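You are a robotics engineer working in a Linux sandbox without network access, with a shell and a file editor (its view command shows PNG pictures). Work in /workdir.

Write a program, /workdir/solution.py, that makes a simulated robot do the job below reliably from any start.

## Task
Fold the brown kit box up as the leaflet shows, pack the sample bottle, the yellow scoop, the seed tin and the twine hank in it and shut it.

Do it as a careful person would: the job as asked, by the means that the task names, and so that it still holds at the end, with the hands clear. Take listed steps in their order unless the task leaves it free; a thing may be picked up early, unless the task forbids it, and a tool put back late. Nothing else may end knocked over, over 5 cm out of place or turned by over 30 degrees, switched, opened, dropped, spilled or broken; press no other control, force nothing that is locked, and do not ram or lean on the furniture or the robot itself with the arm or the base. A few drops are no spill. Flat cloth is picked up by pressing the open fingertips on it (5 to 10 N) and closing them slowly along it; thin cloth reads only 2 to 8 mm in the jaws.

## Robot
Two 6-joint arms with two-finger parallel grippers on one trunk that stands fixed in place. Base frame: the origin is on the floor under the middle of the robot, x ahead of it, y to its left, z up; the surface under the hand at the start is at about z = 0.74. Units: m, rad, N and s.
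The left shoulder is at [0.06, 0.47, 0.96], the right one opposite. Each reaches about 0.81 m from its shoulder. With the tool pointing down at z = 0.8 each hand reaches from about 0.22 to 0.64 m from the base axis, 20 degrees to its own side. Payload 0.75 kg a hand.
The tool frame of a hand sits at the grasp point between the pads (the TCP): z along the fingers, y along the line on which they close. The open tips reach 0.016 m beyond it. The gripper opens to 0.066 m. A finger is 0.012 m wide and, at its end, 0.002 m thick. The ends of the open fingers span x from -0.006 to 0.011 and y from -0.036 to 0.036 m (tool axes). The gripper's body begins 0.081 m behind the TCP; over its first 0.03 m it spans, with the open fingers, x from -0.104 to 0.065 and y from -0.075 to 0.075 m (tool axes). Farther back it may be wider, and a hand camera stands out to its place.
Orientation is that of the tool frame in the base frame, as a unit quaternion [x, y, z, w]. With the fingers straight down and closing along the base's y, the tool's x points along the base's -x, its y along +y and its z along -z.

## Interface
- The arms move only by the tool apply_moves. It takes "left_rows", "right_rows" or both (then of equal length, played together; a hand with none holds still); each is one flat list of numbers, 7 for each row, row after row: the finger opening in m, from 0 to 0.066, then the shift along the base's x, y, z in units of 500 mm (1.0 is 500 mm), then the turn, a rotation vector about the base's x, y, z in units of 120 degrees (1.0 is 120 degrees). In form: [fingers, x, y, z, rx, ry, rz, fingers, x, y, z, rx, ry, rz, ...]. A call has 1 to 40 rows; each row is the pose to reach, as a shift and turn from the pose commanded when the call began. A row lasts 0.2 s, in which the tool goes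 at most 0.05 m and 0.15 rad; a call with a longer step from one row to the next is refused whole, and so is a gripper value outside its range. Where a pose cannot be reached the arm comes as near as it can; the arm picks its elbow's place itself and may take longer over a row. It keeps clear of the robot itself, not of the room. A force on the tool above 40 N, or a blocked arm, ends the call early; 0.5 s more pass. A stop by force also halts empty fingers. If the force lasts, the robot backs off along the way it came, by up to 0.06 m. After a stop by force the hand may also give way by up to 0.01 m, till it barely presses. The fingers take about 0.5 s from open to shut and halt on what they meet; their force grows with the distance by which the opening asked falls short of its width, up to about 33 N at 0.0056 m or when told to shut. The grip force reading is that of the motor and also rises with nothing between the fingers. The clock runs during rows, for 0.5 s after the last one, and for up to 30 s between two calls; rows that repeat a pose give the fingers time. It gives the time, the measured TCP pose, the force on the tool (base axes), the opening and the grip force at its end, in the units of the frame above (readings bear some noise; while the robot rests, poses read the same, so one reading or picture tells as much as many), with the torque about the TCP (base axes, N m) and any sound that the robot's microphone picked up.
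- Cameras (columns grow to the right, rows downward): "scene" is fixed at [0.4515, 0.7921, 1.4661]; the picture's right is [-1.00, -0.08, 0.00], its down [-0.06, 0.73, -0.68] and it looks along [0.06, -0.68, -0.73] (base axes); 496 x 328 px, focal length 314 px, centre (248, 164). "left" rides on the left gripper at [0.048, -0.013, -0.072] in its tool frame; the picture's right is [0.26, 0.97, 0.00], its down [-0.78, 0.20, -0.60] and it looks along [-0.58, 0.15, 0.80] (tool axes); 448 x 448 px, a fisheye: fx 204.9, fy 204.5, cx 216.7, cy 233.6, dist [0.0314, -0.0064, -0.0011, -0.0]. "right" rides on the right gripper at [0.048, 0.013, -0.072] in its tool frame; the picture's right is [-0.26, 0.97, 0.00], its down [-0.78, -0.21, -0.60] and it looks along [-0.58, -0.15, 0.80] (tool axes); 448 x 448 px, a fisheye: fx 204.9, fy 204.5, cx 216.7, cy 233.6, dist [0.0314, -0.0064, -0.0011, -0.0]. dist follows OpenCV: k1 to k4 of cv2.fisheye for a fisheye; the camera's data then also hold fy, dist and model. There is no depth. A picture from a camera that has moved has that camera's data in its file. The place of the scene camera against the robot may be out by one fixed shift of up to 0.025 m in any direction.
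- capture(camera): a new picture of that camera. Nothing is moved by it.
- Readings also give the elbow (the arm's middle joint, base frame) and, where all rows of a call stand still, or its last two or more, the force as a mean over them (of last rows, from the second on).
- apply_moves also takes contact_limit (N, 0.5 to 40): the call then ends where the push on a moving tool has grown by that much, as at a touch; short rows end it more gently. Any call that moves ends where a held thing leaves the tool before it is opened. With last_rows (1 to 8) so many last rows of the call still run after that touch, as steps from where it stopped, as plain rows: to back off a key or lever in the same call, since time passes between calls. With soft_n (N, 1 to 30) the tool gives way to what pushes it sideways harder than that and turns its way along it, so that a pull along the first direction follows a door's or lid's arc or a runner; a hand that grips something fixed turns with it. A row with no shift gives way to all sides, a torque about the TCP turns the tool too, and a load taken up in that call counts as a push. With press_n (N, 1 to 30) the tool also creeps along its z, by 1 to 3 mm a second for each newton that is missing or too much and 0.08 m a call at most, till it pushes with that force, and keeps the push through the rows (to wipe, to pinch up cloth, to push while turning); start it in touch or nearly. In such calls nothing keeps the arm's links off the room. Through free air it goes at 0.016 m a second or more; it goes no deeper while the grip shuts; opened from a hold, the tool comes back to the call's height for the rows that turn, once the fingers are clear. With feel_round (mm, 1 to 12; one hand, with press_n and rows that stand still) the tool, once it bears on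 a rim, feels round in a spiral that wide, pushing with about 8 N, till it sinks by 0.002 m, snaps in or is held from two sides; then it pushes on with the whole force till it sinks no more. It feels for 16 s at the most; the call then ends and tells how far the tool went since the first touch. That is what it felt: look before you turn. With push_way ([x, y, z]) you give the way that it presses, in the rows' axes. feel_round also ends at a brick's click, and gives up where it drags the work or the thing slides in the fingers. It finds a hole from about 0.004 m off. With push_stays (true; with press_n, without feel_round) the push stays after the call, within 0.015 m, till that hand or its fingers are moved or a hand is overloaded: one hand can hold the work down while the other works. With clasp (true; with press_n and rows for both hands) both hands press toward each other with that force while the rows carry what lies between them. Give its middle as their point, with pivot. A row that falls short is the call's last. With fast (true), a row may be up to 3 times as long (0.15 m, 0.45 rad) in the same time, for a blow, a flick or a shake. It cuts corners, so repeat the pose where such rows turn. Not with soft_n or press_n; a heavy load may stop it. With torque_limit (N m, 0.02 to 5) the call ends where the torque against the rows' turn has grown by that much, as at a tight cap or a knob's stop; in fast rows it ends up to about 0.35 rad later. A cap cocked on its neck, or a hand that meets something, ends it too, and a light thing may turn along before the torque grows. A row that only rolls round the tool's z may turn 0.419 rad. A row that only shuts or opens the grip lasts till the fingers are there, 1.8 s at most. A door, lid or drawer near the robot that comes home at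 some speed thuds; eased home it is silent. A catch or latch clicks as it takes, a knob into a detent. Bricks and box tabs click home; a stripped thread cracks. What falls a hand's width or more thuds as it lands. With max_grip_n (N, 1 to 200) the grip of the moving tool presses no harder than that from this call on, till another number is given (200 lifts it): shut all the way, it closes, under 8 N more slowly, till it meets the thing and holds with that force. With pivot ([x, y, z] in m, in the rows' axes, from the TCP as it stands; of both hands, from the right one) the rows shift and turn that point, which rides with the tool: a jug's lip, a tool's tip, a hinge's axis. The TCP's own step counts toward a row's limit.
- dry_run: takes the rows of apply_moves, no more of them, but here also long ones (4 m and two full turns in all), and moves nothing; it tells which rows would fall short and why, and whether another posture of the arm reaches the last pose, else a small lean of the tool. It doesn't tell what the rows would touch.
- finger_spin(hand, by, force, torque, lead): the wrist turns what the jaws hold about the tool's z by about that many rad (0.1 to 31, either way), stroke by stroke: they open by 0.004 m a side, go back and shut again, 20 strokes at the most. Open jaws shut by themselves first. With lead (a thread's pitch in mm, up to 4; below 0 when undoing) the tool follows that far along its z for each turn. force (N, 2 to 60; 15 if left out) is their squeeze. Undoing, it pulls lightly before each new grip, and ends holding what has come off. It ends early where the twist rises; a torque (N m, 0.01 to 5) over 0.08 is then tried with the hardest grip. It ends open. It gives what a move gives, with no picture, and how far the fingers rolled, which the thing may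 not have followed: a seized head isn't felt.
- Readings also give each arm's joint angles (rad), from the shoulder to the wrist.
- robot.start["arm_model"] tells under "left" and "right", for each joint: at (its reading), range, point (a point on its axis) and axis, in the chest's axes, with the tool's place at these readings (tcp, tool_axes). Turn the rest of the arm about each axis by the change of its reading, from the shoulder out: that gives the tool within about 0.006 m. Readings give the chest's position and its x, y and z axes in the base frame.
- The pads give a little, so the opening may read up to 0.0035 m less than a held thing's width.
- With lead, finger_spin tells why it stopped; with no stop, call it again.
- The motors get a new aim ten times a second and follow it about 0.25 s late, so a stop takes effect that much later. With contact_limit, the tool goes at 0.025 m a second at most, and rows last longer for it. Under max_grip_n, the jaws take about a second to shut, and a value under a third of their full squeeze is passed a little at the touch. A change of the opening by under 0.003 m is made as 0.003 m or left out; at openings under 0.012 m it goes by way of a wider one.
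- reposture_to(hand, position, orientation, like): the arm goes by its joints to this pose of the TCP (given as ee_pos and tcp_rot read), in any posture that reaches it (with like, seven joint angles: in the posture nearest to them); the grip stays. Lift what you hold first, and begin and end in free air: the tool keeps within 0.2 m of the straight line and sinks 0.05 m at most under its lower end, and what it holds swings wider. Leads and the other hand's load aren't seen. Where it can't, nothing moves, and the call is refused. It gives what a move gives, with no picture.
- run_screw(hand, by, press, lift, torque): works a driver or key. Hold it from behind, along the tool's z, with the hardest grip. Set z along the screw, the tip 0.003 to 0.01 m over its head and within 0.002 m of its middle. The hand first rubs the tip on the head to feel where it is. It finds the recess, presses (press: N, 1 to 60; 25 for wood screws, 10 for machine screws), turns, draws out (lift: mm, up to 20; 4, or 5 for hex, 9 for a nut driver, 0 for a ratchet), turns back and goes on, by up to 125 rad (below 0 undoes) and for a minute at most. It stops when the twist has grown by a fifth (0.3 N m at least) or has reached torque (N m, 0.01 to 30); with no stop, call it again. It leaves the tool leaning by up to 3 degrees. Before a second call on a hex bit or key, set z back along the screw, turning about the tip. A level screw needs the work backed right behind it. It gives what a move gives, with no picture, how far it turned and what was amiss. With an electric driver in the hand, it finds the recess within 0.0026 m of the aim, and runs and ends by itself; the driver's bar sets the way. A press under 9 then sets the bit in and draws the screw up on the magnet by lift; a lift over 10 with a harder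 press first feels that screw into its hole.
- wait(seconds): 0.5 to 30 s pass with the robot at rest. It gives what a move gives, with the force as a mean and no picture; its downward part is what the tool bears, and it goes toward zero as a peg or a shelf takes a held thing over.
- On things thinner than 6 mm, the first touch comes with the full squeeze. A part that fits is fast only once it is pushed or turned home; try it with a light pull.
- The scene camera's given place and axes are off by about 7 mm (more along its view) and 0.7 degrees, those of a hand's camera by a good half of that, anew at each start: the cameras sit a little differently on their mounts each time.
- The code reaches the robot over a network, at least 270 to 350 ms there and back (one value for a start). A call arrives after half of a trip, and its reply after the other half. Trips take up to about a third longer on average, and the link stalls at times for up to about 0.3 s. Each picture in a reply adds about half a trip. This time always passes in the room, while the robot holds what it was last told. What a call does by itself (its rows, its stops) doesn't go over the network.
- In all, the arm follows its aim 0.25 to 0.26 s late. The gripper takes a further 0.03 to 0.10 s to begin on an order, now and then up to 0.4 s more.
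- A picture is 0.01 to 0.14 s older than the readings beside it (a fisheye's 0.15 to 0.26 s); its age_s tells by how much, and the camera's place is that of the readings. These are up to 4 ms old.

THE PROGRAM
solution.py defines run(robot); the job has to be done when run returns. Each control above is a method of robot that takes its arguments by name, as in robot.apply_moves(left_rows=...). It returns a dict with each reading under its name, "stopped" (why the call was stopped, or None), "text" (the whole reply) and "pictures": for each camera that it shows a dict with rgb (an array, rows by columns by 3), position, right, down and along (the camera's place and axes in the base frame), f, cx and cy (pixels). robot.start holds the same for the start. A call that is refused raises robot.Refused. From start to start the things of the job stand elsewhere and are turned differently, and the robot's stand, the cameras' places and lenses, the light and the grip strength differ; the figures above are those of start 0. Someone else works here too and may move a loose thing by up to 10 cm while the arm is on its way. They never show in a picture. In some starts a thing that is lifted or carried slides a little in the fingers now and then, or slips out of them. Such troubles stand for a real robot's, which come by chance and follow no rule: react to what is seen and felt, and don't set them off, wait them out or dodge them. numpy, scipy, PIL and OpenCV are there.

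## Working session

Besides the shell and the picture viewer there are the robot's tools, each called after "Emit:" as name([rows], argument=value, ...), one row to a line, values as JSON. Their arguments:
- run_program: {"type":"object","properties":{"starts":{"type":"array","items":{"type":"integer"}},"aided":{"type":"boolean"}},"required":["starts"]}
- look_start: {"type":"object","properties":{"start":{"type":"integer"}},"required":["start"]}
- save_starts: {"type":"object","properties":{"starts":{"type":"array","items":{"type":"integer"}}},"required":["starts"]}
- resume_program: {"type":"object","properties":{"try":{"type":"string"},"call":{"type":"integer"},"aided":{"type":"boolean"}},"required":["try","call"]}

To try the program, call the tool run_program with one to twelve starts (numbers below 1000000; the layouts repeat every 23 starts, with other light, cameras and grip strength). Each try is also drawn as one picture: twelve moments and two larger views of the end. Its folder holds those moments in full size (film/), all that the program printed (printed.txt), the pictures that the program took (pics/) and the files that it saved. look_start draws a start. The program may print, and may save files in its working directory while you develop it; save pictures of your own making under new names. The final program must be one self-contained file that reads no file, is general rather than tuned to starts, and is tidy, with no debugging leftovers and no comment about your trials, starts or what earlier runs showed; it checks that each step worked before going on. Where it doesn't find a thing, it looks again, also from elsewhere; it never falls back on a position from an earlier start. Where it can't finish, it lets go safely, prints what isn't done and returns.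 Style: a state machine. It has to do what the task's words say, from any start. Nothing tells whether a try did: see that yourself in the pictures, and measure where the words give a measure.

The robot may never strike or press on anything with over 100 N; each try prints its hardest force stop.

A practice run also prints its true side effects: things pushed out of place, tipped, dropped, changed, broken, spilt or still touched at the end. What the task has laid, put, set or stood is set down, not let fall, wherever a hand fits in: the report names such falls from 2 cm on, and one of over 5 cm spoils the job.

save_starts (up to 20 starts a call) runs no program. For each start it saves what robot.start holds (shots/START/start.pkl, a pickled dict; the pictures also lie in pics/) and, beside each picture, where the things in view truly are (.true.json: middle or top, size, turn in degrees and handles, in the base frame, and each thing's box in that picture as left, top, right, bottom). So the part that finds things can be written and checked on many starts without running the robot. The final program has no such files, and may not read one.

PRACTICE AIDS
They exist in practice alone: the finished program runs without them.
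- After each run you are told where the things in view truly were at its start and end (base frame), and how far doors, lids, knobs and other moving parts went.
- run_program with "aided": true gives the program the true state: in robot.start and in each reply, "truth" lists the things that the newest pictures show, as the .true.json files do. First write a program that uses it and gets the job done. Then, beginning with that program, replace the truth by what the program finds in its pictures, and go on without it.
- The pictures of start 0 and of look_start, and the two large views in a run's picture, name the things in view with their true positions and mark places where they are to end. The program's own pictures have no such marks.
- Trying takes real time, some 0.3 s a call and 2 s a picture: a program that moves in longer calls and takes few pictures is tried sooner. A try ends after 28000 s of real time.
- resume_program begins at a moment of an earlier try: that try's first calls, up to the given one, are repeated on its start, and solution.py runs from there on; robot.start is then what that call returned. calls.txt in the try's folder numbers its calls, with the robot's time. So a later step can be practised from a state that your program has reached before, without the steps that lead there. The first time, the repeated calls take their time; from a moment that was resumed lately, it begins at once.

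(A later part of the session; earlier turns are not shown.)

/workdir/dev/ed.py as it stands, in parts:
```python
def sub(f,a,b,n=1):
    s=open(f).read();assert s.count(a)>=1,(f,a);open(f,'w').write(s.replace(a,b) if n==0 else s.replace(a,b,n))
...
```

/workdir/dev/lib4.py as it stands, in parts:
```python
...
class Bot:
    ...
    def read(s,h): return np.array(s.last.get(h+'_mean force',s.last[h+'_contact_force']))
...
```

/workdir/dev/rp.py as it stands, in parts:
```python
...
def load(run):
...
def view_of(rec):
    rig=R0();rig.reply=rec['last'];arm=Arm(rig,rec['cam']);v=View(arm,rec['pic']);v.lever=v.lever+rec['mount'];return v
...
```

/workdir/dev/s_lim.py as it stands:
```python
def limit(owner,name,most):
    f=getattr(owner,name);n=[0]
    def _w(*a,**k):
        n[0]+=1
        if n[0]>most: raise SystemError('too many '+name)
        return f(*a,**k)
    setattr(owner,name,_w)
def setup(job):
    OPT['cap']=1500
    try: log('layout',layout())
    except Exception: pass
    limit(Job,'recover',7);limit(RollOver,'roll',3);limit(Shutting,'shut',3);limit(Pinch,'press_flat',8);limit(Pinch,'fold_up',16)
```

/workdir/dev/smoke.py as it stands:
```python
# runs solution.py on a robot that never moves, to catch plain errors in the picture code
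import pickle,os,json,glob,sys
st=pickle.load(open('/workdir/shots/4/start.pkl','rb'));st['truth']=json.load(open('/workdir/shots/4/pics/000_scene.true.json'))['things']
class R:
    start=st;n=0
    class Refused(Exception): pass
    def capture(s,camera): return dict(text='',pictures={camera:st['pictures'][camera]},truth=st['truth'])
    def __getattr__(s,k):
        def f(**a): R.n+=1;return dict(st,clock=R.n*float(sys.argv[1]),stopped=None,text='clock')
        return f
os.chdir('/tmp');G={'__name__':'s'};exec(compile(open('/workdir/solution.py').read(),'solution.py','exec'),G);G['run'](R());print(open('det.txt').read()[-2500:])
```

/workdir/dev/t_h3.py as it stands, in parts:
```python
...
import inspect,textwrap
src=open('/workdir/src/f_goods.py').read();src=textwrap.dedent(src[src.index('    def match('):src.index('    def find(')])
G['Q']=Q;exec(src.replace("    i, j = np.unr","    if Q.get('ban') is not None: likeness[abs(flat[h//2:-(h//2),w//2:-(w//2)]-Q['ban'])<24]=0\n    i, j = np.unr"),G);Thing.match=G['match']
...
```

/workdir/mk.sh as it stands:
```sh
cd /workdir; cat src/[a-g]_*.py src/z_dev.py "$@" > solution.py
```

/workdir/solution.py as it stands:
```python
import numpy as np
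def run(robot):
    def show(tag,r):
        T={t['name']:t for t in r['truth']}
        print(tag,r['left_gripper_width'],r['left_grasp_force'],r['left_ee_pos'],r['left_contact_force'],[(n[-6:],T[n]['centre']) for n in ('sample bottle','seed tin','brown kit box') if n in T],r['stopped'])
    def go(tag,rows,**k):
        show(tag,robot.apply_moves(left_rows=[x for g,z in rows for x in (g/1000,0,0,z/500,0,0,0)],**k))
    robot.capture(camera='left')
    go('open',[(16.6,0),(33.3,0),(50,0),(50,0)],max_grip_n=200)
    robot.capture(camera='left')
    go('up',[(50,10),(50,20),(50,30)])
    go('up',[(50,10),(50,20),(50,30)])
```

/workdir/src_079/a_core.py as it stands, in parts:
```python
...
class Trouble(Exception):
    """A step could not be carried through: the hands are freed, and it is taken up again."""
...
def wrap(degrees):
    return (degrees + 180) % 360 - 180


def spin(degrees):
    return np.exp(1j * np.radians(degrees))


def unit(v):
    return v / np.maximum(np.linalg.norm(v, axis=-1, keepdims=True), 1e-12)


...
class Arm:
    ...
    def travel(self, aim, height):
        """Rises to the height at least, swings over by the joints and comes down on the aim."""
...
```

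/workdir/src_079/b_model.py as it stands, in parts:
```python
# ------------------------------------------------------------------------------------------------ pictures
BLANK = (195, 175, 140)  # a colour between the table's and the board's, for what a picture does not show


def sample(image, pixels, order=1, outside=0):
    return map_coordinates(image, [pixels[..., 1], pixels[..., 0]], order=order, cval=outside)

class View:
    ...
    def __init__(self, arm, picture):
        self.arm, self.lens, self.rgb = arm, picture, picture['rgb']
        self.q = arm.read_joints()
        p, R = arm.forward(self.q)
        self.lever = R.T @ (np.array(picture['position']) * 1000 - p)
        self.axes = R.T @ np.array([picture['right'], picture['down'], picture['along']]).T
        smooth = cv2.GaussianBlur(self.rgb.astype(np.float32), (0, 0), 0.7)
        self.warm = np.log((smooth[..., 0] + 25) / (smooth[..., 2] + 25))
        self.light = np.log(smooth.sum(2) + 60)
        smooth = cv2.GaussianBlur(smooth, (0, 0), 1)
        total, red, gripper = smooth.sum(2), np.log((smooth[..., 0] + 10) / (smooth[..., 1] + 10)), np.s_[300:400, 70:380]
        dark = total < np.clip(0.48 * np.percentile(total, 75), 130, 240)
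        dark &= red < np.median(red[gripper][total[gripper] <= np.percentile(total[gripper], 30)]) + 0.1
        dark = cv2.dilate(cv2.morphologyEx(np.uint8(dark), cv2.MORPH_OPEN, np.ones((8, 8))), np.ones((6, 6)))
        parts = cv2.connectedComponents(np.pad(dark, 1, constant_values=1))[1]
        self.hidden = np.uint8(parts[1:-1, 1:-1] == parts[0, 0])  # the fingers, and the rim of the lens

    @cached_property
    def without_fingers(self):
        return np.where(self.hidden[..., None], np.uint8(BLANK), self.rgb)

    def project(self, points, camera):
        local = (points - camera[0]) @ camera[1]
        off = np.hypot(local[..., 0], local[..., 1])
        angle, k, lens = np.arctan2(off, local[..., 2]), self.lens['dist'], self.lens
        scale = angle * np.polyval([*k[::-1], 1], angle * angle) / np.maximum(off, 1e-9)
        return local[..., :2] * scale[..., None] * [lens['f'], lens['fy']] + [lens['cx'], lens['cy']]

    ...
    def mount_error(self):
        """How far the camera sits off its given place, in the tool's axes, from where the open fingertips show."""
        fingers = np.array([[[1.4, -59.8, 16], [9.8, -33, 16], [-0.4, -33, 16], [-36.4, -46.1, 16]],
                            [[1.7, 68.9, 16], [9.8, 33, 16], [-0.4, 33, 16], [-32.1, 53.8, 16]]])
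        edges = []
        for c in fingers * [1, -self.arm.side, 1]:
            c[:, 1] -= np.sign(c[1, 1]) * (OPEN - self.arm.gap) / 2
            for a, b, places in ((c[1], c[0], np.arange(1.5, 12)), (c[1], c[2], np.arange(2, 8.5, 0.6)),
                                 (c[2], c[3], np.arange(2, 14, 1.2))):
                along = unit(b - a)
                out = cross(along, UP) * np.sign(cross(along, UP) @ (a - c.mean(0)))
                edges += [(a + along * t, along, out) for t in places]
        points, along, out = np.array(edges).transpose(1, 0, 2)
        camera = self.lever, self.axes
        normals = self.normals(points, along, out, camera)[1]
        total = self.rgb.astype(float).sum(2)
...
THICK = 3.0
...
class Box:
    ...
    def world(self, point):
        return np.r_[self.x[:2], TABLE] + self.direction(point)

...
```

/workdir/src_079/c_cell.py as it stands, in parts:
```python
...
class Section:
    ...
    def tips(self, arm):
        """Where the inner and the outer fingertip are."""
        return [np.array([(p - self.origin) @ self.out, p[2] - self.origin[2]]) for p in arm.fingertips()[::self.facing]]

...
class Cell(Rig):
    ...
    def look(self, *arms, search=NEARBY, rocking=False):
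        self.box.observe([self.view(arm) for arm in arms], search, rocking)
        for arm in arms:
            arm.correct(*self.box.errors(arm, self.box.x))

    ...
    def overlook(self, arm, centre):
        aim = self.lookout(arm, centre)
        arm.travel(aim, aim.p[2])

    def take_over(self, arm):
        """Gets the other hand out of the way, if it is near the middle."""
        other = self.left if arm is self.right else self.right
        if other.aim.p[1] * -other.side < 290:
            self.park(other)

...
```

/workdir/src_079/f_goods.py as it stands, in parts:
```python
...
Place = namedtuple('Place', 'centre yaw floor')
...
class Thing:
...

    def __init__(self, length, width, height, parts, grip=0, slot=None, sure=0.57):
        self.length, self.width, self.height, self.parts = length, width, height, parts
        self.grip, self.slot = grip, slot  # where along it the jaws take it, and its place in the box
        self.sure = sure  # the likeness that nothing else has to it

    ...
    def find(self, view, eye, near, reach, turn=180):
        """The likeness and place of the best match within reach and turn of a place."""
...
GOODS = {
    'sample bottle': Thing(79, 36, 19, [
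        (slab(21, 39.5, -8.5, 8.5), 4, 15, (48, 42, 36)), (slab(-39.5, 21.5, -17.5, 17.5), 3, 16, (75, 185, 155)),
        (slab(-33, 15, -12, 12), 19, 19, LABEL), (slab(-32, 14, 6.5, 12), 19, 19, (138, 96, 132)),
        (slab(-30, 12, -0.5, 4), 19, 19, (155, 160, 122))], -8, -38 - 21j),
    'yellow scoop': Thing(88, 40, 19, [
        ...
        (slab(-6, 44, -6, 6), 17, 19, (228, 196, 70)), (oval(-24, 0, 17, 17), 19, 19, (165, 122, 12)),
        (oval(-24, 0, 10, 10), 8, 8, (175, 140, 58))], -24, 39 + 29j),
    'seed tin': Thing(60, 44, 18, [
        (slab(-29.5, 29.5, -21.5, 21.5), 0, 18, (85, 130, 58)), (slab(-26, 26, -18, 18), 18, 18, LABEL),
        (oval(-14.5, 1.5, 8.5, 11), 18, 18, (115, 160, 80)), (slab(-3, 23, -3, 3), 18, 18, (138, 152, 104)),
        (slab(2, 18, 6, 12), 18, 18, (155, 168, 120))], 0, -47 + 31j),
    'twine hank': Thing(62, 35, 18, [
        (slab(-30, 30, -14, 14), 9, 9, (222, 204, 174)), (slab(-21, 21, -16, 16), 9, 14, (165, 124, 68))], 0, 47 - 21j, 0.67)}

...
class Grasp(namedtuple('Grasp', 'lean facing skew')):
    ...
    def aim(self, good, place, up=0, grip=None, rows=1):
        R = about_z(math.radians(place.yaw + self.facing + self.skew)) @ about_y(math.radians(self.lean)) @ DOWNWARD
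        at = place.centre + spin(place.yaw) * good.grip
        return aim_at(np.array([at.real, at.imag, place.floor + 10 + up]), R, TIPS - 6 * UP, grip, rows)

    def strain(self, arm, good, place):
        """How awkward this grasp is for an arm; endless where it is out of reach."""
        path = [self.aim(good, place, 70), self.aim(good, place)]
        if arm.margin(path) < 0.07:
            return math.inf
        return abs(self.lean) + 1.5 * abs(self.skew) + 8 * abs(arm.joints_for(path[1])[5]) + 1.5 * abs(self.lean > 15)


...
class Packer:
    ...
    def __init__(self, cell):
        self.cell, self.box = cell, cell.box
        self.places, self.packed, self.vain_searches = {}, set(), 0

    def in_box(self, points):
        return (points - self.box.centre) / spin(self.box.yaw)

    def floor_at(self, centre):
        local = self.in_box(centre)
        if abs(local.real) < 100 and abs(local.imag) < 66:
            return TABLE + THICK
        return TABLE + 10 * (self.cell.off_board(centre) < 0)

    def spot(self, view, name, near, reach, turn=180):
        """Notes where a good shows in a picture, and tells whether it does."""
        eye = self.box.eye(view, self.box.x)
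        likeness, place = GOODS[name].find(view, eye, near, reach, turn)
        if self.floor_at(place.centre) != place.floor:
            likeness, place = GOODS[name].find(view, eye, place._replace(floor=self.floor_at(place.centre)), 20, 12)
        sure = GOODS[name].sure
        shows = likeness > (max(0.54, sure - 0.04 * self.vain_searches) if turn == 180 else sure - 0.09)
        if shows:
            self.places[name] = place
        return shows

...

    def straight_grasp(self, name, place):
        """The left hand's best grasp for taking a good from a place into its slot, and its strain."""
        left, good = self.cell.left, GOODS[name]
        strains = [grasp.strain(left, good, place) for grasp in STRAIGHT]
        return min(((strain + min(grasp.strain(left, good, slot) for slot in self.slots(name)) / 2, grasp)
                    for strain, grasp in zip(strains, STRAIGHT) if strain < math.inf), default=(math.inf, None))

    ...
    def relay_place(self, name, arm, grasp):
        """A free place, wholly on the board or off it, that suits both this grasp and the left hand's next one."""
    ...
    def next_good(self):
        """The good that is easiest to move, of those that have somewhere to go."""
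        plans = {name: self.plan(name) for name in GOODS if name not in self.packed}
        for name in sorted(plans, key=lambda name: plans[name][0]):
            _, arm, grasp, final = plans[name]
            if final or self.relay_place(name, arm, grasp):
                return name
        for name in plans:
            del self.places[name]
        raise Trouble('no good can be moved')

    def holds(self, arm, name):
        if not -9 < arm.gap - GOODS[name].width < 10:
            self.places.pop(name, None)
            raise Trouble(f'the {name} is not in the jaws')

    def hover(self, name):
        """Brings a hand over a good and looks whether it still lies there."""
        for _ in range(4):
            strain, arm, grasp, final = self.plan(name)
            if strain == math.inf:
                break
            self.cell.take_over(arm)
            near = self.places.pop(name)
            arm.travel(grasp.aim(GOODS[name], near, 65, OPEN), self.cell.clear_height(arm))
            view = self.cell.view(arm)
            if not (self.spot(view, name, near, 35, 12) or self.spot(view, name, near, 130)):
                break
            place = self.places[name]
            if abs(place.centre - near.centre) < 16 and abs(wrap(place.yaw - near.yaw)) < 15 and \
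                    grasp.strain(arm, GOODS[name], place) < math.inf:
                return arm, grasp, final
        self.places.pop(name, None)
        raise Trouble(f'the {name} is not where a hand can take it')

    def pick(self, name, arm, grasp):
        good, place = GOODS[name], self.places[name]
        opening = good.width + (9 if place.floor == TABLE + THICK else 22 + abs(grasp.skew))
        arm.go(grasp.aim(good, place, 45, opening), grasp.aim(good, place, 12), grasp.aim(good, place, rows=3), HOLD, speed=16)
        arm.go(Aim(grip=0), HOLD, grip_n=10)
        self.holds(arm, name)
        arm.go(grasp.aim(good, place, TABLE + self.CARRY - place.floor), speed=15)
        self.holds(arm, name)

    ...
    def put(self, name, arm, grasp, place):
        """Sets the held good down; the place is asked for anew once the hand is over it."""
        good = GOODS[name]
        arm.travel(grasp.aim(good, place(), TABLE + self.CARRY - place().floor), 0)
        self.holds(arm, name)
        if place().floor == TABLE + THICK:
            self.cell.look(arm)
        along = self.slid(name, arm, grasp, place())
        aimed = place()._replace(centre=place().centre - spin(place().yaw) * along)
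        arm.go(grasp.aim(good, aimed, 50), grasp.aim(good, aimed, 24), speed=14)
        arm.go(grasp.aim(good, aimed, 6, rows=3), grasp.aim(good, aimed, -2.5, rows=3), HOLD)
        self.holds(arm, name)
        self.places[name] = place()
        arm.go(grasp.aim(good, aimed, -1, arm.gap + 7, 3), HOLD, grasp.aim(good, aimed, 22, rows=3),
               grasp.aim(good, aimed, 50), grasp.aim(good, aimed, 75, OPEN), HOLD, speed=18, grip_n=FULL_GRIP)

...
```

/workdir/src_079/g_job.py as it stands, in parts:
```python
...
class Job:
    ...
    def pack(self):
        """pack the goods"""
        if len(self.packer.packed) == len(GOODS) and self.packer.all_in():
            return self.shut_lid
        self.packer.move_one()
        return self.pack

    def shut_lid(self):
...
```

View /workdir/v/a.png

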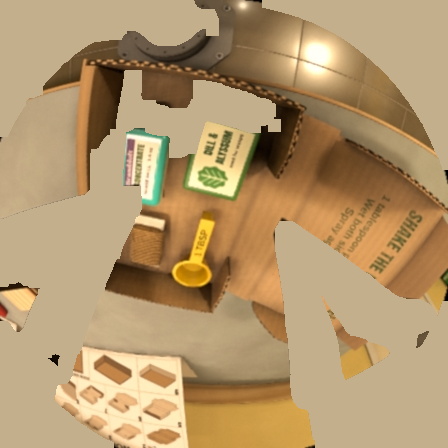

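```bash
cd /workdir && sed -n '75,84p' src/b_model.py; cat src/e_lid.py; cat dev/mkres.py | head -40
```

```text
            rise = np.gradient(profile, axis=1).clip(0) ** 2 + 1e-9
            seen = pixels + normals * (rise @ across / rise.sum(1))[:, None]
            error = least_squares(lambda e: ((self.project(points - e, camera) - seen) * normals).sum(1), error,
                                  loss='cauchy', f_scale=0.5).x
        return error


# ------------------------------------------------------------------------------------------------ the box
# Drawn flat about the middle of its base: x toward its right side, y toward the lid.
Panel = namedtuple('Panel', 'parent hinge out corners')


# ------------------------------------------------------------------------------------------------ the lid
# Points are given in the section of the back wall's crease.
LID, FLAP = 122.8, 35.0
LET_GO = [{'back': 87, 'lid': lid, 'flap': 180 - lid} for lid in range(75, 99, 3)] + [
    {'back': back, 'lid': lid, 'flap': 52} for back in range(10, 92, 6) for lid in range(0, min(back + 20, 76), 5)]


def lid_point(back, lid, s, off=THICK / 2):
    """A point s from the lid's crease, on its outer face."""
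    return [0, 1.5] + 43.2 * heading(back) + s * heading(back + lid) + off * heading(back + lid - 90)


def flap_point(back, lid, flap, s, off=THICK / 2):
    return lid_point(back, lid, LID, 0) + s * heading(back + lid + flap) + off * heading(back + lid + flap - 90)


def slope(box):
    """By how much the lid stands open."""
    return 180 - box['back'] - box['lid']


def raise_back(cell):
    """Takes the flap by its faces and swings the lid up by it, till the back wall stands against the sides."""
    hand, box = cell.left, cell.box
    first, lid, flap = box['back'], box['lid'], max(box['flap'], 45)

    def hold(cut, back, gap, up=0, rows=1, pull=0):
        cut.follow(box)
        return cut.aim(flap_point(back, lid + 2 * pull, flap, 17 + up, 0), min(back + lid + flap - 90, 36), gap, MIDDLE,
                       inward=pull, rows=rows)

    cut = cell.section((-50, 66.5), (0, 1), lambda cut: [hold(cut, back, 0) for back in np.linspace(first, 88, 5)])
    cell.approach(hand, lambda: hold(cut, first, 28, 45))
    hand.go(hold(cut, first, 28, 45), hold(cut, first, 28), hold(cut, first, 0, rows=2), Aim(rows=3), speed=16, grip_n=15)
    if not 0.8 < hand.gap < 7:
        box.doubt('flap', 0, 70)
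        raise Trouble('the flap is not in the jaws')
    box.doubt('back', first, 55)
    hand.go(*(hold(cut, back, 0, pull=min(back / 3, 3)) for back in np.linspace(first + 5, 88, 9)), HOLD, speed=16)
    hand.go(*(hold(cut, back, 0) for back in np.linspace(80, 38, 4)), hold(cut, 38, 28, rows=2), hold(cut, 38, 28, 45), HOLD,
            speed=16, grip_n=FULL_GRIP)
    cell.look(hand)


class Shutting:
    """The left hand pushes the lid over and then backs the box up from behind. The right one holds the lid down with
    its upper fingertip while the lower one bends the flap in behind the front wall. The left hand presses it flush."""
    REST = 103  # how far from its crease the left fingertip bears on the lid

    def __init__(self, cell):
        self.cell, self.box, self.left, self.right = cell, cell.box, cell.left, cell.right
        self.cut = cell.section((-45, 66.5), (0, 1), lambda cut: [cut.aim(point, tilt, OPEN, OUTER) for point, tilt in (
            ((130, 120), 0), ((130, 50), 0), ((-20, 140), -6), ((-90, 90), -32), ((-95, 45), -25))])
        self.front = Section((25, 66.5), (0, 1), 1, self.box.centre, self.box.yaw)
        self.way = self.left.easiest((1, -1), lambda way: [self.behind(way, 28, 90), self.behind(way, -20, 30)])
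        self.push = 1

    def angles(self):
        return np.array([self.box[name] for name in ('back', 'lid', 'flap')])

    def look(self, arm, expected=None, rocking=False):
        box = self.box
        if expected is not None:
            lid, flap = expected[0] + expected[1] - 89, expected[2]
            box.lock({'back': 89}, 1.5)
            box.doubts = {'lid': [{'lid': lid + a, 'flap': flap + b} for a in range(-6, 7, 3) for b in range(-15, 16, 5)]}
        self.cell.look(arm, rocking=rocking)
        self.cut.follow(box)
        self.front.follow(box)

    def pushing(self, back, lid, clear=0, up=0, rows=1):
        """The left hand's outer finger bears on the lid's far edge, and with its tip on the face once that is past upright."""
        whole = back + lid
        tilt = min(np.interp(whole, [90, 108, 120, 133, 144], [0, -6, -14, -26, -32]), whole + self.box['flap'] - 100)
        point = lid_point(back, lid, self.REST)
        if whole < 90:
            point = lid_point(back, lid, LID + 1.5) + (np.interp(whole, [45, 78], [27, 21]) - up) * heading(tilt - 90)
        else:
            point = point + [0, up]
        force = 0 if clear else 2
        return self.cut.aim(point + clear * heading(tilt), tilt, OPEN, OUTER, rows=rows,
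                            inward=force * sin(max(whole, 90)), down=-force * cos(max(whole, 90)))

    def poke(self, point, push=0, down=0, rows=1, tilt=44):
        return self.front.aim(point, tilt, 32, inward=-push, down=down, rows=rows)

    def behind(self, way, u, z, push=0, rows=1):
        """Both fingertips of the left hand against the back wall."""
        out = self.front.out
        R = tool_axes(way * (out * cos(28) - UP * sin(28)), -out * sin(28) - UP * cos(28))
        return aim_at(self.front.origin + out * u + UP * z, R, TIPS - [5.1 * way, 0, 0], OPEN, rows, -out * push)

    def push_over(self):
        left, right, box = self.left, self.right, self.box

        def ready():
            self.cut.follow(box)
            return self.pushing(*self.angles()[:2], 12, 85)

        self.cell.approach(left, ready)
        back, lid, flap = self.angles()
        lids = np.linspace(lid + 7, max(56, lid + 7), 5)
        left.go(ready(), self.pushing(back, lid, 12), *(self.pushing(a, lid) for a in np.linspace(back, 85, 6)), speed=20)
        left.go(*(self.pushing(88, a) for a in lids), HOLD, speed=16)
        self.front.follow(box)
        pin, self.cell.pin = self.cell.pin._replace(load=np.zeros(6)), None
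        right.go(pin, pin._replace(p=pin.p + UP * 4), pin._replace(p=pin.p + UP * 20 - self.front.out * 40),
                 self.poke((-172, 100)), HOLD)
        left.go(self.pushing(88, 65, rows=3), HOLD)
        self.look(right, (90, 62, flap))

    def land(self):
        """The right hand's lower fingertip comes down on the flap, and again if it is too near its crease or its edge."""
        for _ in range(3):
            (back, lid, flap), tip = self.angles(), self.front.tips(self.right)[0]
            touch, lower = flap_point(back, lid, flap, 21), (back, max(lid + 2, 155 - back), flap + 4)
            self.right.go(self.poke((tip[0] - 5, max(tip[1], touch[1]) + 13), rows=2), self.poke(touch + [-5, 12], rows=2),
                          self.poke(touch, rows=2), self.poke(flap_point(*lower, 21), 1, 2, 3), HOLD, speed=16)
            self.look(self.right, lower)
            if abs(self.bearing_point() - 22) < 5:
                return
        raise Trouble('the fingertip missed the flap')

    def back_up(self):
        """The left hand leaves the lid and goes round behind the box."""
        left, held = self.left, self.angles()
        p, R = left.aim[:2]
        if self.box.local(p)[1] < 60:
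            left.go(Aim(p + UP * 30 + self.cut.out * 12, R, rows=3), Aim(p + UP * 30 + self.cut.out * 100, R))
        left.travel(self.behind(self.way, 28, 90), 0)
        self.look(left)
        left.go(self.behind(self.way, 20, 32), self.behind(self.way, 3, 32, rows=3), HOLD)
        self.look(self.right, held)

    def bearing_point(self):
        """How far from its crease the right hand's lower fingertip bears on the flap."""
        now = self.angles()
        return np.clip((self.front.tips(self.right)[0] - flap_point(*now, 0)) @ heading(now.sum()), 14, 30)

    def squeeze(self, opening, flap, down):
        """Brings the lid to an opening and the flap to an angle: the right hand rises or sinks, the left slides the box."""
        now, along, out = self.angles(), self.bearing_point(), self.front.out
        goal = np.array([now[0], 180 - now[0] - opening, flap])
        more = 0.04 * (flap - now[2])
        paths = {self.left: [], self.right: []}
        for part in np.linspace(0.2, 1, 5):
            inward, rise = flap_point(*now + (goal - now) * part, along) - flap_point(*now, along)
            back, push = 0.33 * rise, self.push + more * part
            paths[self.left].append(self.behind(self.way, 0, 0, push + 0.5)._replace(
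                p=self.left.aim.p + out * (back - inward), R=self.left.aim.R))
            paths[self.right].append(self.poke((0, 0), push, down)._replace(
                p=self.right.aim.p + out * back + UP * rise, R=self.right.aim.R))
        self.push += more
        self.cell.move({arm: path + [HOLD] for arm, path in paths.items()})
        self.box.moved(self.box.centre + complex(*out[:2]) * (back - inward), self.box.yaw, 3)
        if max(np.linalg.norm(arm.pose()[0] - arm.aim.p) for arm in paths) > 25:
            raise Trouble('the flap does not give way')
        self.look(self.right, goal, True)

    def bend_in(self, spare):
        """Bends the flap till its edge will pass the inner wall with so much to spare."""
        for most in (76, 90, 98, *[112] * 5):
            reach = 123 + 43.2 * cos(self.box['back']) - spare
            needed = math.degrees(math.acos((reach ** 2 - LID ** 2 - FLAP ** 2) / (2 * LID * FLAP)))
            if self.box['flap'] > needed:
                return
            if self.box['flap'] < most - 4:
                self.squeeze(22.5, min(needed + 2, most), 2)
        raise Trouble('the flap does not bend in')

    def sink(self):
        """Lowers the lid till the fingertip meets the ridge, and tells whether the flap has gone in."""
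        for down in (3, 5):
            back, _, flap = self.angles()
            self.squeeze(min(np.arange(9, 14, 0.5), key=lambda opening: abs(
                flap_point(back, 180 - back - opening, flap, self.bearing_point())[1] - 48)), flap, down)
            if slope(self.box) < 14.5:
                return True
        return False

    def tuck(self):
        for spare in (2, 4.5, 7):
            self.bend_in(spare)
            if self.sink():
                break
        self.cell.move({self.left: [self.left.aim._replace(load=np.zeros(6), rows=4), HOLD], self.right: [
            self.poke((0, 0), 0, 4, 4)._replace(p=self.right.aim.p - self.front.out * 4, R=self.right.aim.R), HOLD]})
        self.left.go(self.behind(self.way, 28, 40), self.behind(self.way, 28, 100))
        self.box.loosen([0, 1, 5], [4, 4, 2])
        self.look(self.right, rocking=True)
        if slope(self.box) > 16.5:
            raise Trouble('the flap has not gone in')

    def press(self):
        left, right, first = self.left, self.right, slope(self.box)

        def on(opening, down=0, rows=1):
            return self.cut.aim(lid_point(87, 93 - opening, 100), -25, 2, OUTER, down=down, rows=rows)

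        left.travel(on(first + 16), 0)
        left.go(on(first, 2), on(first - 2, 3, 2), HOLD)
        if np.linalg.norm(right.aim.p - self.front.origin) < 200:
            tip = self.front.tips(right)[0]
            right.go(self.poke(tip + [-14, 12], rows=2), self.poke(tip + [-45, 45], tilt=36))
        for down in (4, 7, 10, 13, 16):
            if self.cut.tips(left)[1][1] > 46:
                left.go(on(0, down, 4), HOLD)
        left.go(on(0, rows=3), on(8, rows=3), on(35), Aim(grip=OPEN, rows=8))
        self.box.doubts = {'lid': LET_GO}
        self.cell.look(right, left)

    def shut(self):
        try:
            if slope(self.box) > 45:
                self.push_over()
            if slope(self.box) > 14:
                self.land()
                self.back_up()
                self.tuck()
            self.press()
        except Trouble:
            self.box.doubts = {'lid': LET_GO}
            raise
# mkres.py run call state [python] -> dev/s_res.py : restores the tracker as it was at that call and starts at a state
import sys,pickle,numpy as np
run,call,state=sys.argv[1],int(sys.argv[2]),sys.argv[3];more=sys.argv[4] if len(sys.argv)>4 else 'pass'
L=[r for r in pickle.load(open(f'/workdir/runs/{run}/log.pkl','rb')) if r['n']<=call];r=[r for r in L if 'x' in r][-1]
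board=[f[6] for q in L for f in q.get('finds',[]) if f[0]=='goods board'][-1];mounts={q['cam']:q['mount'].round(2).tolist() for q in L}
open('/workdir/dev/s_res.py','w').write(f'''
_setup=setup
def setup(job):
    _setup(job);c=job.cell;b=c.box;b.x=np.array({r['x'].round(2).tolist()});b.P=np.diag(np.minimum({np.diag(r['P0']).round(4).tolist()},0.3));b.loosen([0,1,5],[2,2,1])
    c.board=Place({complex(board[0])},{float(board[1])},750)
    for h,m in {mounts}.items(): c.mounts[getattr(c,h)]=np.array(m)
    for a in (c.left,c.right): a.correct(*b.errors(a,b.x))
    if b['front']>80 and '{state}'!='roll_over': b.lock(LOCKED)
    job.tries.update(SIDES*4);{more}
    def find_things():
        """x"""
        return job.{state}
    job.find_things=find_things
''')
```

```bash
cd /workdir && python - <<'E'
import sys;sys.path.insert(0,'dev')
from ed import *
f='src/b_model.py'
sub(f,"""        self.hidden = np.uint8(parts[1:-1, 1:-1] == parts[0, 0])  # the fingers, and the rim of the lens

    @cached_property
    def without_fingers(self):
        return np.where(self.hidden[..., None], np.uint8(BLANK), self.rgb)
""","""        self.hidden = np.uint8(parts[1:-1, 1:-1] == parts[0, 0])  # the fingers, and the rim of the lens
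        self.fingers = FINGERS * [1, -arm.side, 1]
        self.fingers[..., 1] -= np.sign(self.fingers[..., 1]) * (OPEN - arm.gap) / 2

    @cached_property
    def without_fingers(self):
        near = cv2.circle(np.ones_like(self.hidden), (round(self.lens['cx']), round(self.lens['cy'])), 205, 0, -1)
        for outer, a, b, inner in self.project(self.fingers, (self.lever, self.axes)):
            cv2.fillConvexPoly(near, np.int32([a + unit(outer - a) * 400, a, b, b + unit(inner - b) * 400]), 1)
        return np.where((self.hidden & cv2.dilate(near, np.ones((15, 15))))[..., None], np.uint8(BLANK), self.rgb)
""")
sub(f,"""        fingers = np.array([[[1.4, -59.8, 16], [9.8, -33, 16], [-0.4, -33, 16], [-36.4, -46.1, 16]],
                            [[1.7, 68.9, 16], [9.8, 33, 16], [-0.4, 33, 16], [-32.1, 53.8, 16]]])
        edges = []
        for c in fingers * [1, -self.arm.side, 1]:
            c[:, 1] -= np.sign(c[1, 1]) * (OPEN - self.arm.gap) / 2
""","""        edges = []
        for c in self.fingers:
""")
sub(f,"""for what a picture does not show
""","""for what a picture does not show
# The outlines of the left hand's open fingers as its camera sees them, in the plane of their tips.
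FINGERS = np.array([[[1.4, -59.8, 16], [9.8, -33, 16], [-0.4, -33, 16], [-36.4, -46.1, 16]],
                    [[1.7, 68.9, 16], [9.8, 33, 16], [-0.4, 33, 16], [-32.1, 53.8, 16]]])
""")
f='src/f_goods.py'
sub(f,"grip=0, slot=None, sure=0.57","grip=0, column=0, sure=0.57")
sub(f,"self.grip, self.slot = grip, slot  # where along it the jaws take it, and its place in the box","self.grip, self.column = grip, column  # where along it the jaws take it, and where along the box it goes")
sub(f,"-8, -38 - 21j)","-8, 41)");sub(f,"-24, 39 + 29j)","-24, 38)");sub(f,"0, -47 + 31j)","0, -48)");sub(f,"0, 47 - 21j, 0.67)","0, -48, 0.67)")
sub(f,"""        self.places, self.packed, self.vain_searches = {}, set(), 0
""","""        self.places, self.packed = {}, {}  # loose goods in the base frame, and packed ones in the box's
        self.last_seen, self.repicks, self.vain_searches = {}, Counter(), 0
""")
s=open(f).read()
a=s.index("    def spot(self");b=s.index("    def straight_grasp(")
s=s[:a]+'''    def from_box(self, local):
        return local._replace(centre=self.box.centre + spin(self.box.yaw) * local.centre, yaw=self.box.yaw + local.yaw)

    def stowed(self, name, local):
        """Whether a good lies in the box, out of the way of the others and of the lid's flaps, or is best left there."""
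        good = GOODS[name]
        corners = local.centre + spin(local.yaw) * np.concatenate([part[0] for part in good.parts])
        clear = abs(corners.real).max() < 95 and -56 < corners.imag.min() and corners.imag.max() < 68
        tidy = abs(local.centre.real - good.column) < 16 and abs(local.centre.imag - 5) > 12 and abs(wrap(2 * local.yaw)) < 40
        last = len(self.packed) == len(GOODS) - 1
        return local.floor == TABLE + THICK and (clear and (tidy or last) or self.repicks[name] > 1)

    def forget(self, name):
        self.places.pop(name, None)
        self.packed.pop(name, None)

    def spot(self, view, name, near, reach, turn=180):
        """Notes where a good shows in a picture, and tells whether it does."""
        good, eye = GOODS[name], self.box.eye(view, self.box.x)
        likeness, place = good.find(view, eye, near, reach, turn)
        if self.floor_at(place.centre) != place.floor:
            likeness, place = good.find(view, eye, place._replace(floor=self.floor_at(place.centre)), 20, 12)
        self.forget(name)
        if likeness < (max(0.54, good.sure - 0.04 * self.vain_searches) if turn == 180 else good.sure - 0.09):
            return False
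        self.last_seen[name] = place.centre
        local = place._replace(centre=self.in_box(place.centre), yaw=place.yaw - self.box.yaw)
        if self.stowed(name, local):
            self.packed[name] = local
        else:
            self.places[name] = place
        return True

    def missing(self):
        return [name for name in GOODS if name not in self.places and name not in self.packed]

    def search(self):
        """Looks from above, from one place after another, for the goods whose place is not known."""
        cell, board, box = self.cell, self.cell.board.centre, self.box.centre
        were = [self.last_seen[name] for name in self.missing() if name in self.last_seen]
        for centre in (*were, board, board + 40 + 70j, box, 430 + 30j, board - 40 - 70j, box + 90j, 340, 560 + 100j):
            if not self.missing():
                return
            arm = cell.left if centre.imag > -20 else cell.right
            cell.take_over(arm)
            cell.overlook(arm, centre)
            view = cell.view(arm)
            for name in self.missing():
                self.spot(view, name, Place(centre, 0, self.floor_at(centre)), 190)
        if self.missing():
            self.vain_searches += 1
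            raise Trouble('a good is not to be found')

    def slots(self, name):
        """Where a good goes, either way round. Each column is filled from the back, so that the fingers push
        nothing against the front wall, where the flap has to go."""
        good = GOODS[name]
        taken = any(local.centre.real * good.column > 0 and local.centre.imag > 5 for local in self.packed.values())
        centre = complex(good.column, good.width / 2 - 40 if taken else 51 - good.width / 2)
        return [self.from_box(Place(centre, flip, TABLE + THICK)) for flip in (0, 180)]

'''+s[b:]
open(f,'w').write(s)
sub(f,"""        for name in plans:
            del self.places[name]
""","""        self.places.clear()
""")
sub(f,"for name in GOODS if name not in self.packed}","for name in self.places}")
sub(f,"""            self.places.pop(name, None)
            raise Trouble(f'the {name} is not in the jaws')""","""            self.forget(name)
            raise Trouble(f'the {name} is not in the jaws')""")
sub(f,"""            if not (self.spot(view, name, near, 35, 12) or self.spot(view, name, near, 130)):
                break
""","""            if not (self.spot(view, name, near, 35, 12) or self.spot(view, name, near, 130)) or name in self.packed:
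                break
""")
sub(f,"""        self.places.pop(name, None)
        raise Trouble(f'the {name} is not where""","""        self.forget(name)
        raise Trouble(f'the {name} is not where""")
sub(f,"""        opening = good.width + (9 if place.floor == TABLE + THICK else 22 + abs(grasp.skew))
""","""        inside = place.floor == TABLE + THICK
        self.repicks[name] += inside
        opening = good.width + (9 if inside else 22 + abs(grasp.skew))
""")
s=open(f).read()
a=s.index("        self.places[name] = place()\n        arm.go(grasp.aim(good, aimed, -1")
s=s[:a]+'''        self.places[name], self.last_seen[name] = place(), place().centre
        arm.go(grasp.aim(good, aimed, -1.5, arm.gap + 6), HOLD, grip_n=FULL_GRIP)
        arm.go(grasp.aim(good, aimed, 22, rows=3), grasp.aim(good, aimed, 75), speed=18)
        arm.go(Aim(grip=OPEN), HOLD)

    def all_in(self):
        """A last look at all the goods together."""
        left = self.cell.left
        left.travel(left.aim._replace(p=self.box.world((0, 0, 110)), grip=OPEN), 0)
        self.cell.look(left)
        view = self.cell.view(left)
        for name, local in list(self.packed.items()):
            self.spot(view, name, self.from_box(local), 30, 12)
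        return len(self.packed) == len(GOODS)

    def move_one(self):
        name = self.next_good()
        arm, grasp, final = self.hover(name)
        if final:
            flip = np.argmin([grasp.strain(arm, GOODS[name], slot) for slot in self.slots(name)])
            self.pick(name, arm, grasp)
            self.put(name, arm, grasp, lambda: self.slots(name)[flip])
            self.cell.look(arm)
            self.spot(self.cell.view(arm), name, self.places[name], 30, 12)
        elif relay := self.relay_place(name, arm, grasp):
            self.pick(name, arm, grasp)
            self.put(name, arm, grasp, lambda: relay)
'''
open(f,'w').write(s)
f='src/g_job.py'
sub(f,"""        if len(self.packer.packed) == len(GOODS) and self.packer.all_in():
            return self.shut_lid
        self.packer.move_one()
        return self.pack
""","""        packer = self.packer
        packer.search()
        if packer.places:
            packer.move_one()
            return self.pack
        self.tries['count'] += 1
        return self.shut_lid if self.tries['count'] > 2 or packer.all_in() else self.pack
""")
E
cd dev; python - <<'E'
from rp import *
L=load('079_start65');g=GOODS['seed tin'];rec=L[149]
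rec['pic']['rgb']=np.ascontiguousarray(cv2.imread('/workdir/runs/079_start65/pics/627_left.png')[...,::-1]);v=view_of(rec);F=rec['finds'][0]
print(g.find(v,F[1],Place(*F[2]),30,12))
cv2.imwrite('/workdir/v/a.png',cv2.resize(np.hstack([view_of(L[i]).without_fingers[...,::-1] for i in (149,75,97,100)]),None,fx=0.7,fy=0.7))
E
```

```text
(np.float64(0.7691828266734271), Place(centre=np.complex128(344.4315892754006+201.22569335679282j), yaw=np.float64(529.7502801586629), floor=743.0))
```

View /workdir/v/a.png

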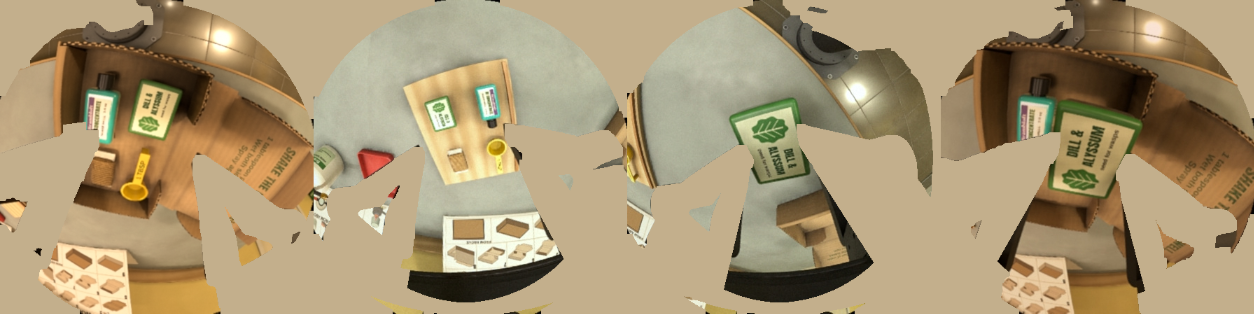

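```bash
cd /workdir && sed -i 's/limit(Job,.recover.,7)/limit(Job,"recover",9)/; s/OPT\[.cap.\]=1500/OPT["cap"]=1900/' dev/s_lim.py && bash mk.sh dev/lay.py dev/s_lim.py; timeout 500 python dev/smoke.py 16 2>&1 | tail -3; python -m pyflakes solution.py 2>&1 | head
```

```text
ABORT too many recover
end t1584 ttle:147,-307,19,46 coop:221,-230,19,46  tin:202,-372,19,46 hank:278,-293,19,46
python3.13: No module named pyflakes
```

Emit:
run_program(starts=[70,71,72,73,74,75,76,77,78,79], aided=true)

```text
start 70: the program ran to its end; ended at 1221 s after 548 calls; force stops 2, the hardest at 50 N; side effects: none; picture: runs/082_start70/film.png
truly, at the start (base frame, m): brown kit box middle [0.434, 0.327, 0.741], turned 26.0 degrees; sample bottle middle [0.506, -0.09, 0.759], turned -125.0 degrees; brown kit box inside top [0.434, 0.329, 0.743], turned 26.0 degrees; yellow scoop middle [0.445, -0.178, 0.759], turned -125.0 degrees; seed tin middle [0.441, -0.035, 0.759], turned -125.0 degrees; twine hank middle [0.378, -0.126, 0.759], turned -125.0 degrees; goods board middle [0.442, -0.103, 0.748], turned -125.0 degrees; brown kit box front wall middle [0.473, 0.248, 0.741], turned to -0.0 degrees (shut 90.0, open 0.0); brown kit box wall top middle [0.484, 0.225, 0.741], turned to -0.0 degrees (shut 90.0, open 0.0); brown kit box left front ear middle [0.364, 0.192, 0.741], turned to -0.0 degrees (shut 90.0, open 0.0); brown kit box left side middle [0.324, 0.273, 0.741], turned to 0.0 degrees (shut 90.0, open 0.0); brown kit box inner wall middle [0.495, 0.203, 0.741], turned to -0.0 degrees (shut 90.0, open 0.0); brown kit box back wall middle [0.396, 0.406, 0.741], turned to -0.0 degrees (shut 90.0, open 0.0); brown kit box left back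 ear middle [0.285, 0.352, 0.741], turned to 0.0 degrees (shut 90.0, open 0.0); brown kit box right front ear middle [0.585, 0.3, 0.741], turned to -0.0 degrees (shut 90.0, open 0.0); brown kit box right side middle [0.545, 0.381, 0.741], turned to 0.0 degrees (shut 90.0, open 0.0)
truly, at the end (base frame, m): brown kit box middle [0.375, 0.173, 0.741], turned -16.0 degrees; brown kit box inside top [0.375, 0.175, 0.743], turned -16.0 degrees; brown kit box left back ear middle [0.317, 0.255, 0.763], turned to 89.3 degrees (shut 90.0, open 0.0); brown kit box back wall middle [0.393, 0.238, 0.763], turned to 87.1 degrees (shut 90.0, open 0.0); brown kit box lid middle [0.377, 0.18, 0.783], turned to 94.6 degrees (shut 90.0, open 0.0); brown kit box left lid wing middle [0.282, 0.204, 0.767], turned to 87.5 degrees (shut 90.0, open 0.0); brown kit box left side middle [0.277, 0.2, 0.763], turned to 89.7 degrees (shut 90.0, open 0.0); brown kit box wall top middle [0.358, 0.112, 0.784], turned to 93.9 degrees (shut 90.0, open 0.0); brown kit box left front ear middle [0.286, 0.132, 0.763], turned to 89.5 degrees (shut 90.0, open 0.0); brown kit box lid flap middle [0.36, 0.12, 0.764], turned to 84.9 degrees (shut 90.0, open 0.0); brown kit box inner wall middle [0.359, 0.116, 0.763], turned to 85.1 degrees (shut 90.0, open 0.0); brown kit box front wall middle [0.357, 0.109, 0.763], turned to 89.3 degrees (shut 90.0, open 0.0); brown kit box right side middle [0.473, 0.146, 0.763], turned to 89.7 degrees (shut 90.0, open 0.0); goods board middle [0.443, -0.103, 0.748], turned -125.0 degrees; lock ring middle [0.604, -0.53, 0.899], turned -90.0 degrees; red tray middle [0.614, -0.34, 0.752], turned -90.0 degrees
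truly, parts that move: brown kit box front wall turns from 90 (shut) to 0 (open) degrees: -0 at the start, -0 to 90.4 on the way, 89.3 at the end; brown kit box wall top turns from 90 (shut) to 0 (open) degrees: -0 at the start, -0 to 101.2 on the way, 93.9 at the end; brown kit box left front ear turns from 90 (shut) to 0 (open) degrees: -0 at the start, -34.1 to 159.8 on the way, 89.5 at the end; brown kit box left side turns from 90 (shut) to 0 (open) degrees: 0 at the start, 0 to 149.3 on the way, 89.7 at the end; brown kit box inner wall turns from 90 (shut) to 0 (open) degrees: -0 at the start, -0.1 to 108.5 on the way, 85.1 at the end; brown kit box back wall turns from 90 (shut) to 0 (open) degrees: -0 at the start, -0.7 to 90.6 on the way, 87.1 at the end; brown kit box left back ear turns from 90 (shut) to 0 (open) degrees: 0 at the start, -34.2 to 157.4 on the way, 89.3 at the end; brown kit box right front ear turns from 90 (shut) to 0 (open) degrees: -0 at the start, -77.6 to 158.9 on the way, 89.5 at the end

start 71: the program ran to its end; ended at 1048 s after 478 calls; force stops 1, the hardest at 51 N; side effects: none; picture: runs/082_start71/film.png
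truly, at the start (base frame, m): brown kit box middle [0.433, 0.102, 0.741], turned 13.0 degrees; sample bottle middle [0.531, -0.285, 0.759], turned -177.0 degrees; brown kit box inside top [0.433, 0.104, 0.743], turned 13.0 degrees; yellow scoop middle [0.424, -0.291, 0.759], turned -177.0 degrees; seed tin middle [0.534, -0.199, 0.759], turned -177.0 degrees; twine hank middle [0.425, -0.206, 0.759], turned -177.0 degrees; brown kit box left side middle [0.313, 0.074, 0.741], turned to 0.0 degrees (shut 90.0, open 0.0); brown kit box left front ear middle [0.333, -0.014, 0.741], turned to -0.0 degrees (shut 90.0, open 0.0); brown kit box front wall middle [0.453, 0.016, 0.741], turned to -0.0 degrees (shut 90.0, open 0.0); brown kit box wall top middle [0.458, -0.008, 0.741], turned to -0.0 degrees (shut 90.0, open 0.0); goods board middle [0.482, -0.242, 0.748], turned -177.0 degrees; brown kit box left back ear middle [0.294, 0.16, 0.741], turned to 0.0 degrees (shut 90.0, open 0.0); brown kit box inner wall middle [0.464, -0.032, 0.741], turned to -0.0 degrees (shut 90.0, open 0.0); brown kit box back wall middle [0.413, 0.188, 0.741], turned to -0.0 degrees (shut 90.0, open 0.0); brown kit box left lid wing middle [0.284, 0.246, 0.741], turned to 0.0 degrees (shut 90.0, open 0.0); brown kit box right side middle [0.553, 0.129, 0.741], turned to 0.0 degrees (shut 90.0, open 0.0)
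truly, at the end (base frame, m): brown kit box middle [0.374, 0.169, 0.742], turned -17.0 degrees; brown kit box inside top [0.375, 0.171, 0.743], turned -17.0 degrees; brown kit box left back ear middle [0.318, 0.252, 0.763], turned to 89.3 degrees (shut 90.0, open 0.0); brown kit box back wall middle [0.393, 0.234, 0.763], turned to 87.2 degrees (shut 90.0, open 0.0); brown kit box lid middle [0.376, 0.176, 0.782], turned to 94.8 degrees (shut 90.0, open 0.0); brown kit box left lid wing middle [0.282, 0.202, 0.766], turned to 88.7 degrees (shut 90.0, open 0.0); brown kit box left side middle [0.277, 0.198, 0.763], turned to 89.8 degrees (shut 90.0, open 0.0); brown kit box wall top middle [0.356, 0.108, 0.784], turned to 95.0 degrees (shut 90.0, open 0.0); brown kit box left front ear middle [0.285, 0.13, 0.763], turned to 89.5 degrees (shut 90.0, open 0.0); goods board middle [0.482, -0.242, 0.748], turned -177.0 degrees; brown kit box lid flap middle [0.359, 0.116, 0.763], turned to 84.7 degrees (shut 90.0, open 0.0); brown kit box inner wall middle [0.357, 0.112, 0.763], turned to 84.1 degrees (shut 90.0, open 0.0); brown kit box front wall middle [0.355, 0.105, 0.763], turned to 89.3 degrees (shut 90.0, open 0.0); brown kit box right side middle [0.471, 0.141, 0.763], turned to 90.1 degrees (shut 90.0, open 0.0); red tray middle [0.664, -0.44, 0.752], turned -90.0 degrees
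truly, parts that move: brown kit box left side turns from 90 (shut) to 0 (open) degrees: 0 at the start, 0 to 151.5 on the way, 89.8 at the end; brown kit box left front ear turns from 90 (shut) to 0 (open) degrees: -0 at the start, -34.8 to 159.9 on the way, 89.5 at the end; brown kit box front wall turns from 90 (shut) to 0 (open) degrees: -0 at the start, -0 to 90.6 on the way, 89.3 at the end; brown kit box wall top turns from 90 (shut) to 0 (open) degrees: -0 at the start, -0 to 110.1 on the way, 95 at the end; brown kit box left back ear turns from 90 (shut) to 0 (open) degrees: 0 at the start, -35.2 to 153.6 on the way, 89.3 at the end; brown kit box inner wall turns from 90 (shut) to 0 (open) degrees: -0 at the start, -0.1 to 109.7 on the way, 84.1 at the end; brown kit box back wall turns from 90 (shut) to 0 (open) degrees: -0 at the start, -1.5 to 90.6 on the way, 87.2 at the end; brown kit box left lid wing turns from 90 (shut) to 0 (open) degrees: 0 at the start, 0 to 165.5 on the way, 88.7 at the end

start 72: the program ran to its end; ended at 1129 s after 496 calls; force stops 2, the hardest at 51 N; side effects: none; picture: runs/082_start72/film.png
truly, at the start (base frame, m): brown kit box middle [0.421, 0.289, 0.741], turned -76.0 degrees; sample bottle middle [0.431, -0.017, 0.759], turned 16.0 degrees; brown kit box inside top [0.423, 0.29, 0.743], turned -76.0 degrees; yellow scoop middle [0.534, 0.012, 0.759], turned 16.0 degrees; seed tin middle [0.446, -0.101, 0.759], turned 16.0 degrees; twine hank middle [0.552, -0.071, 0.759], turned 16.0 degrees; goods board middle [0.488, -0.048, 0.748], turned 16.0 degrees; brown kit box right front ear middle [0.364, 0.148, 0.741], turned to 0.0 degrees (shut 90.0, open 0.0); brown kit box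 front wall middle [0.335, 0.267, 0.741], turned to -0.0 degrees (shut 90.0, open 0.0); brown kit box wall top middle [0.311, 0.261, 0.741], turned to -0.0 degrees (shut 90.0, open 0.0); brown kit box inner wall middle [0.288, 0.255, 0.741], turned to -0.0 degrees (shut 90.0, open 0.0); brown kit box right side middle [0.452, 0.17, 0.741], turned to 0.0 degrees (shut 90.0, open 0.0); brown kit box left front ear middle [0.303, 0.386, 0.741], turned to -0.0 degrees (shut 90.0, open 0.0); brown kit box left side middle [0.39, 0.409, 0.741], turned to 0.0 degrees (shut 90.0, open 0.0); brown kit box back wall middle [0.506, 0.311, 0.741], turned to -0.0 degrees (shut 90.0, open 0.0); brown kit box right back ear middle [0.536, 0.192, 0.741], turned to 0.0 degrees (shut 90.0, open 0.0)
truly, at the end (base frame, m): brown kit box middle [0.368, 0.178, 0.741], turned -17.0 degrees; brown kit box inside top [0.368, 0.18, 0.743], turned -17.0 degrees; brown kit box left back ear middle [0.313, 0.262, 0.763], turned to 89.3 degrees (shut 90.0, open 0.0); brown kit box back wall middle [0.388, 0.243, 0.763], turned to 87.0 degrees (shut 90.0, open 0.0); brown kit box lid middle [0.37, 0.185, 0.785], turned to 92.7 degrees (shut 90.0, open 0.0); brown kit box left lid wing middle [0.276, 0.212, 0.769], turned to 88.4 degrees (shut 90.0, open 0.0); brown kit box left side middle [0.271, 0.209, 0.763], turned to 89.7 degrees (shut 90.0, open 0.0); brown kit box wall top middle [0.349, 0.118, 0.784], turned to 94.3 degrees (shut 90.0, open 0.0); brown kit box left front ear middle [0.278, 0.14, 0.763], turned to 89.5 degrees (shut 90.0, open 0.0); brown kit box lid flap middle [0.351, 0.126, 0.768], turned to 86.6 degrees (shut 90.0, open 0.0); brown kit box inner wall middle [0.35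, 0.121, 0.763], turned to 84.8 degrees (shut 90.0, open 0.0); brown kit box front wall middle [0.348, 0.115, 0.763], turned to 89.3 degrees (shut 90.0, open 0.0); brown kit box right side middle [0.465, 0.148, 0.763], turned to 89.7 degrees (shut 90.0, open 0.0); goods board middle [0.488, -0.047, 0.748], turned 16.0 degrees; red tray middle [0.714, -0.39, 0.752], turned -90.0 degrees
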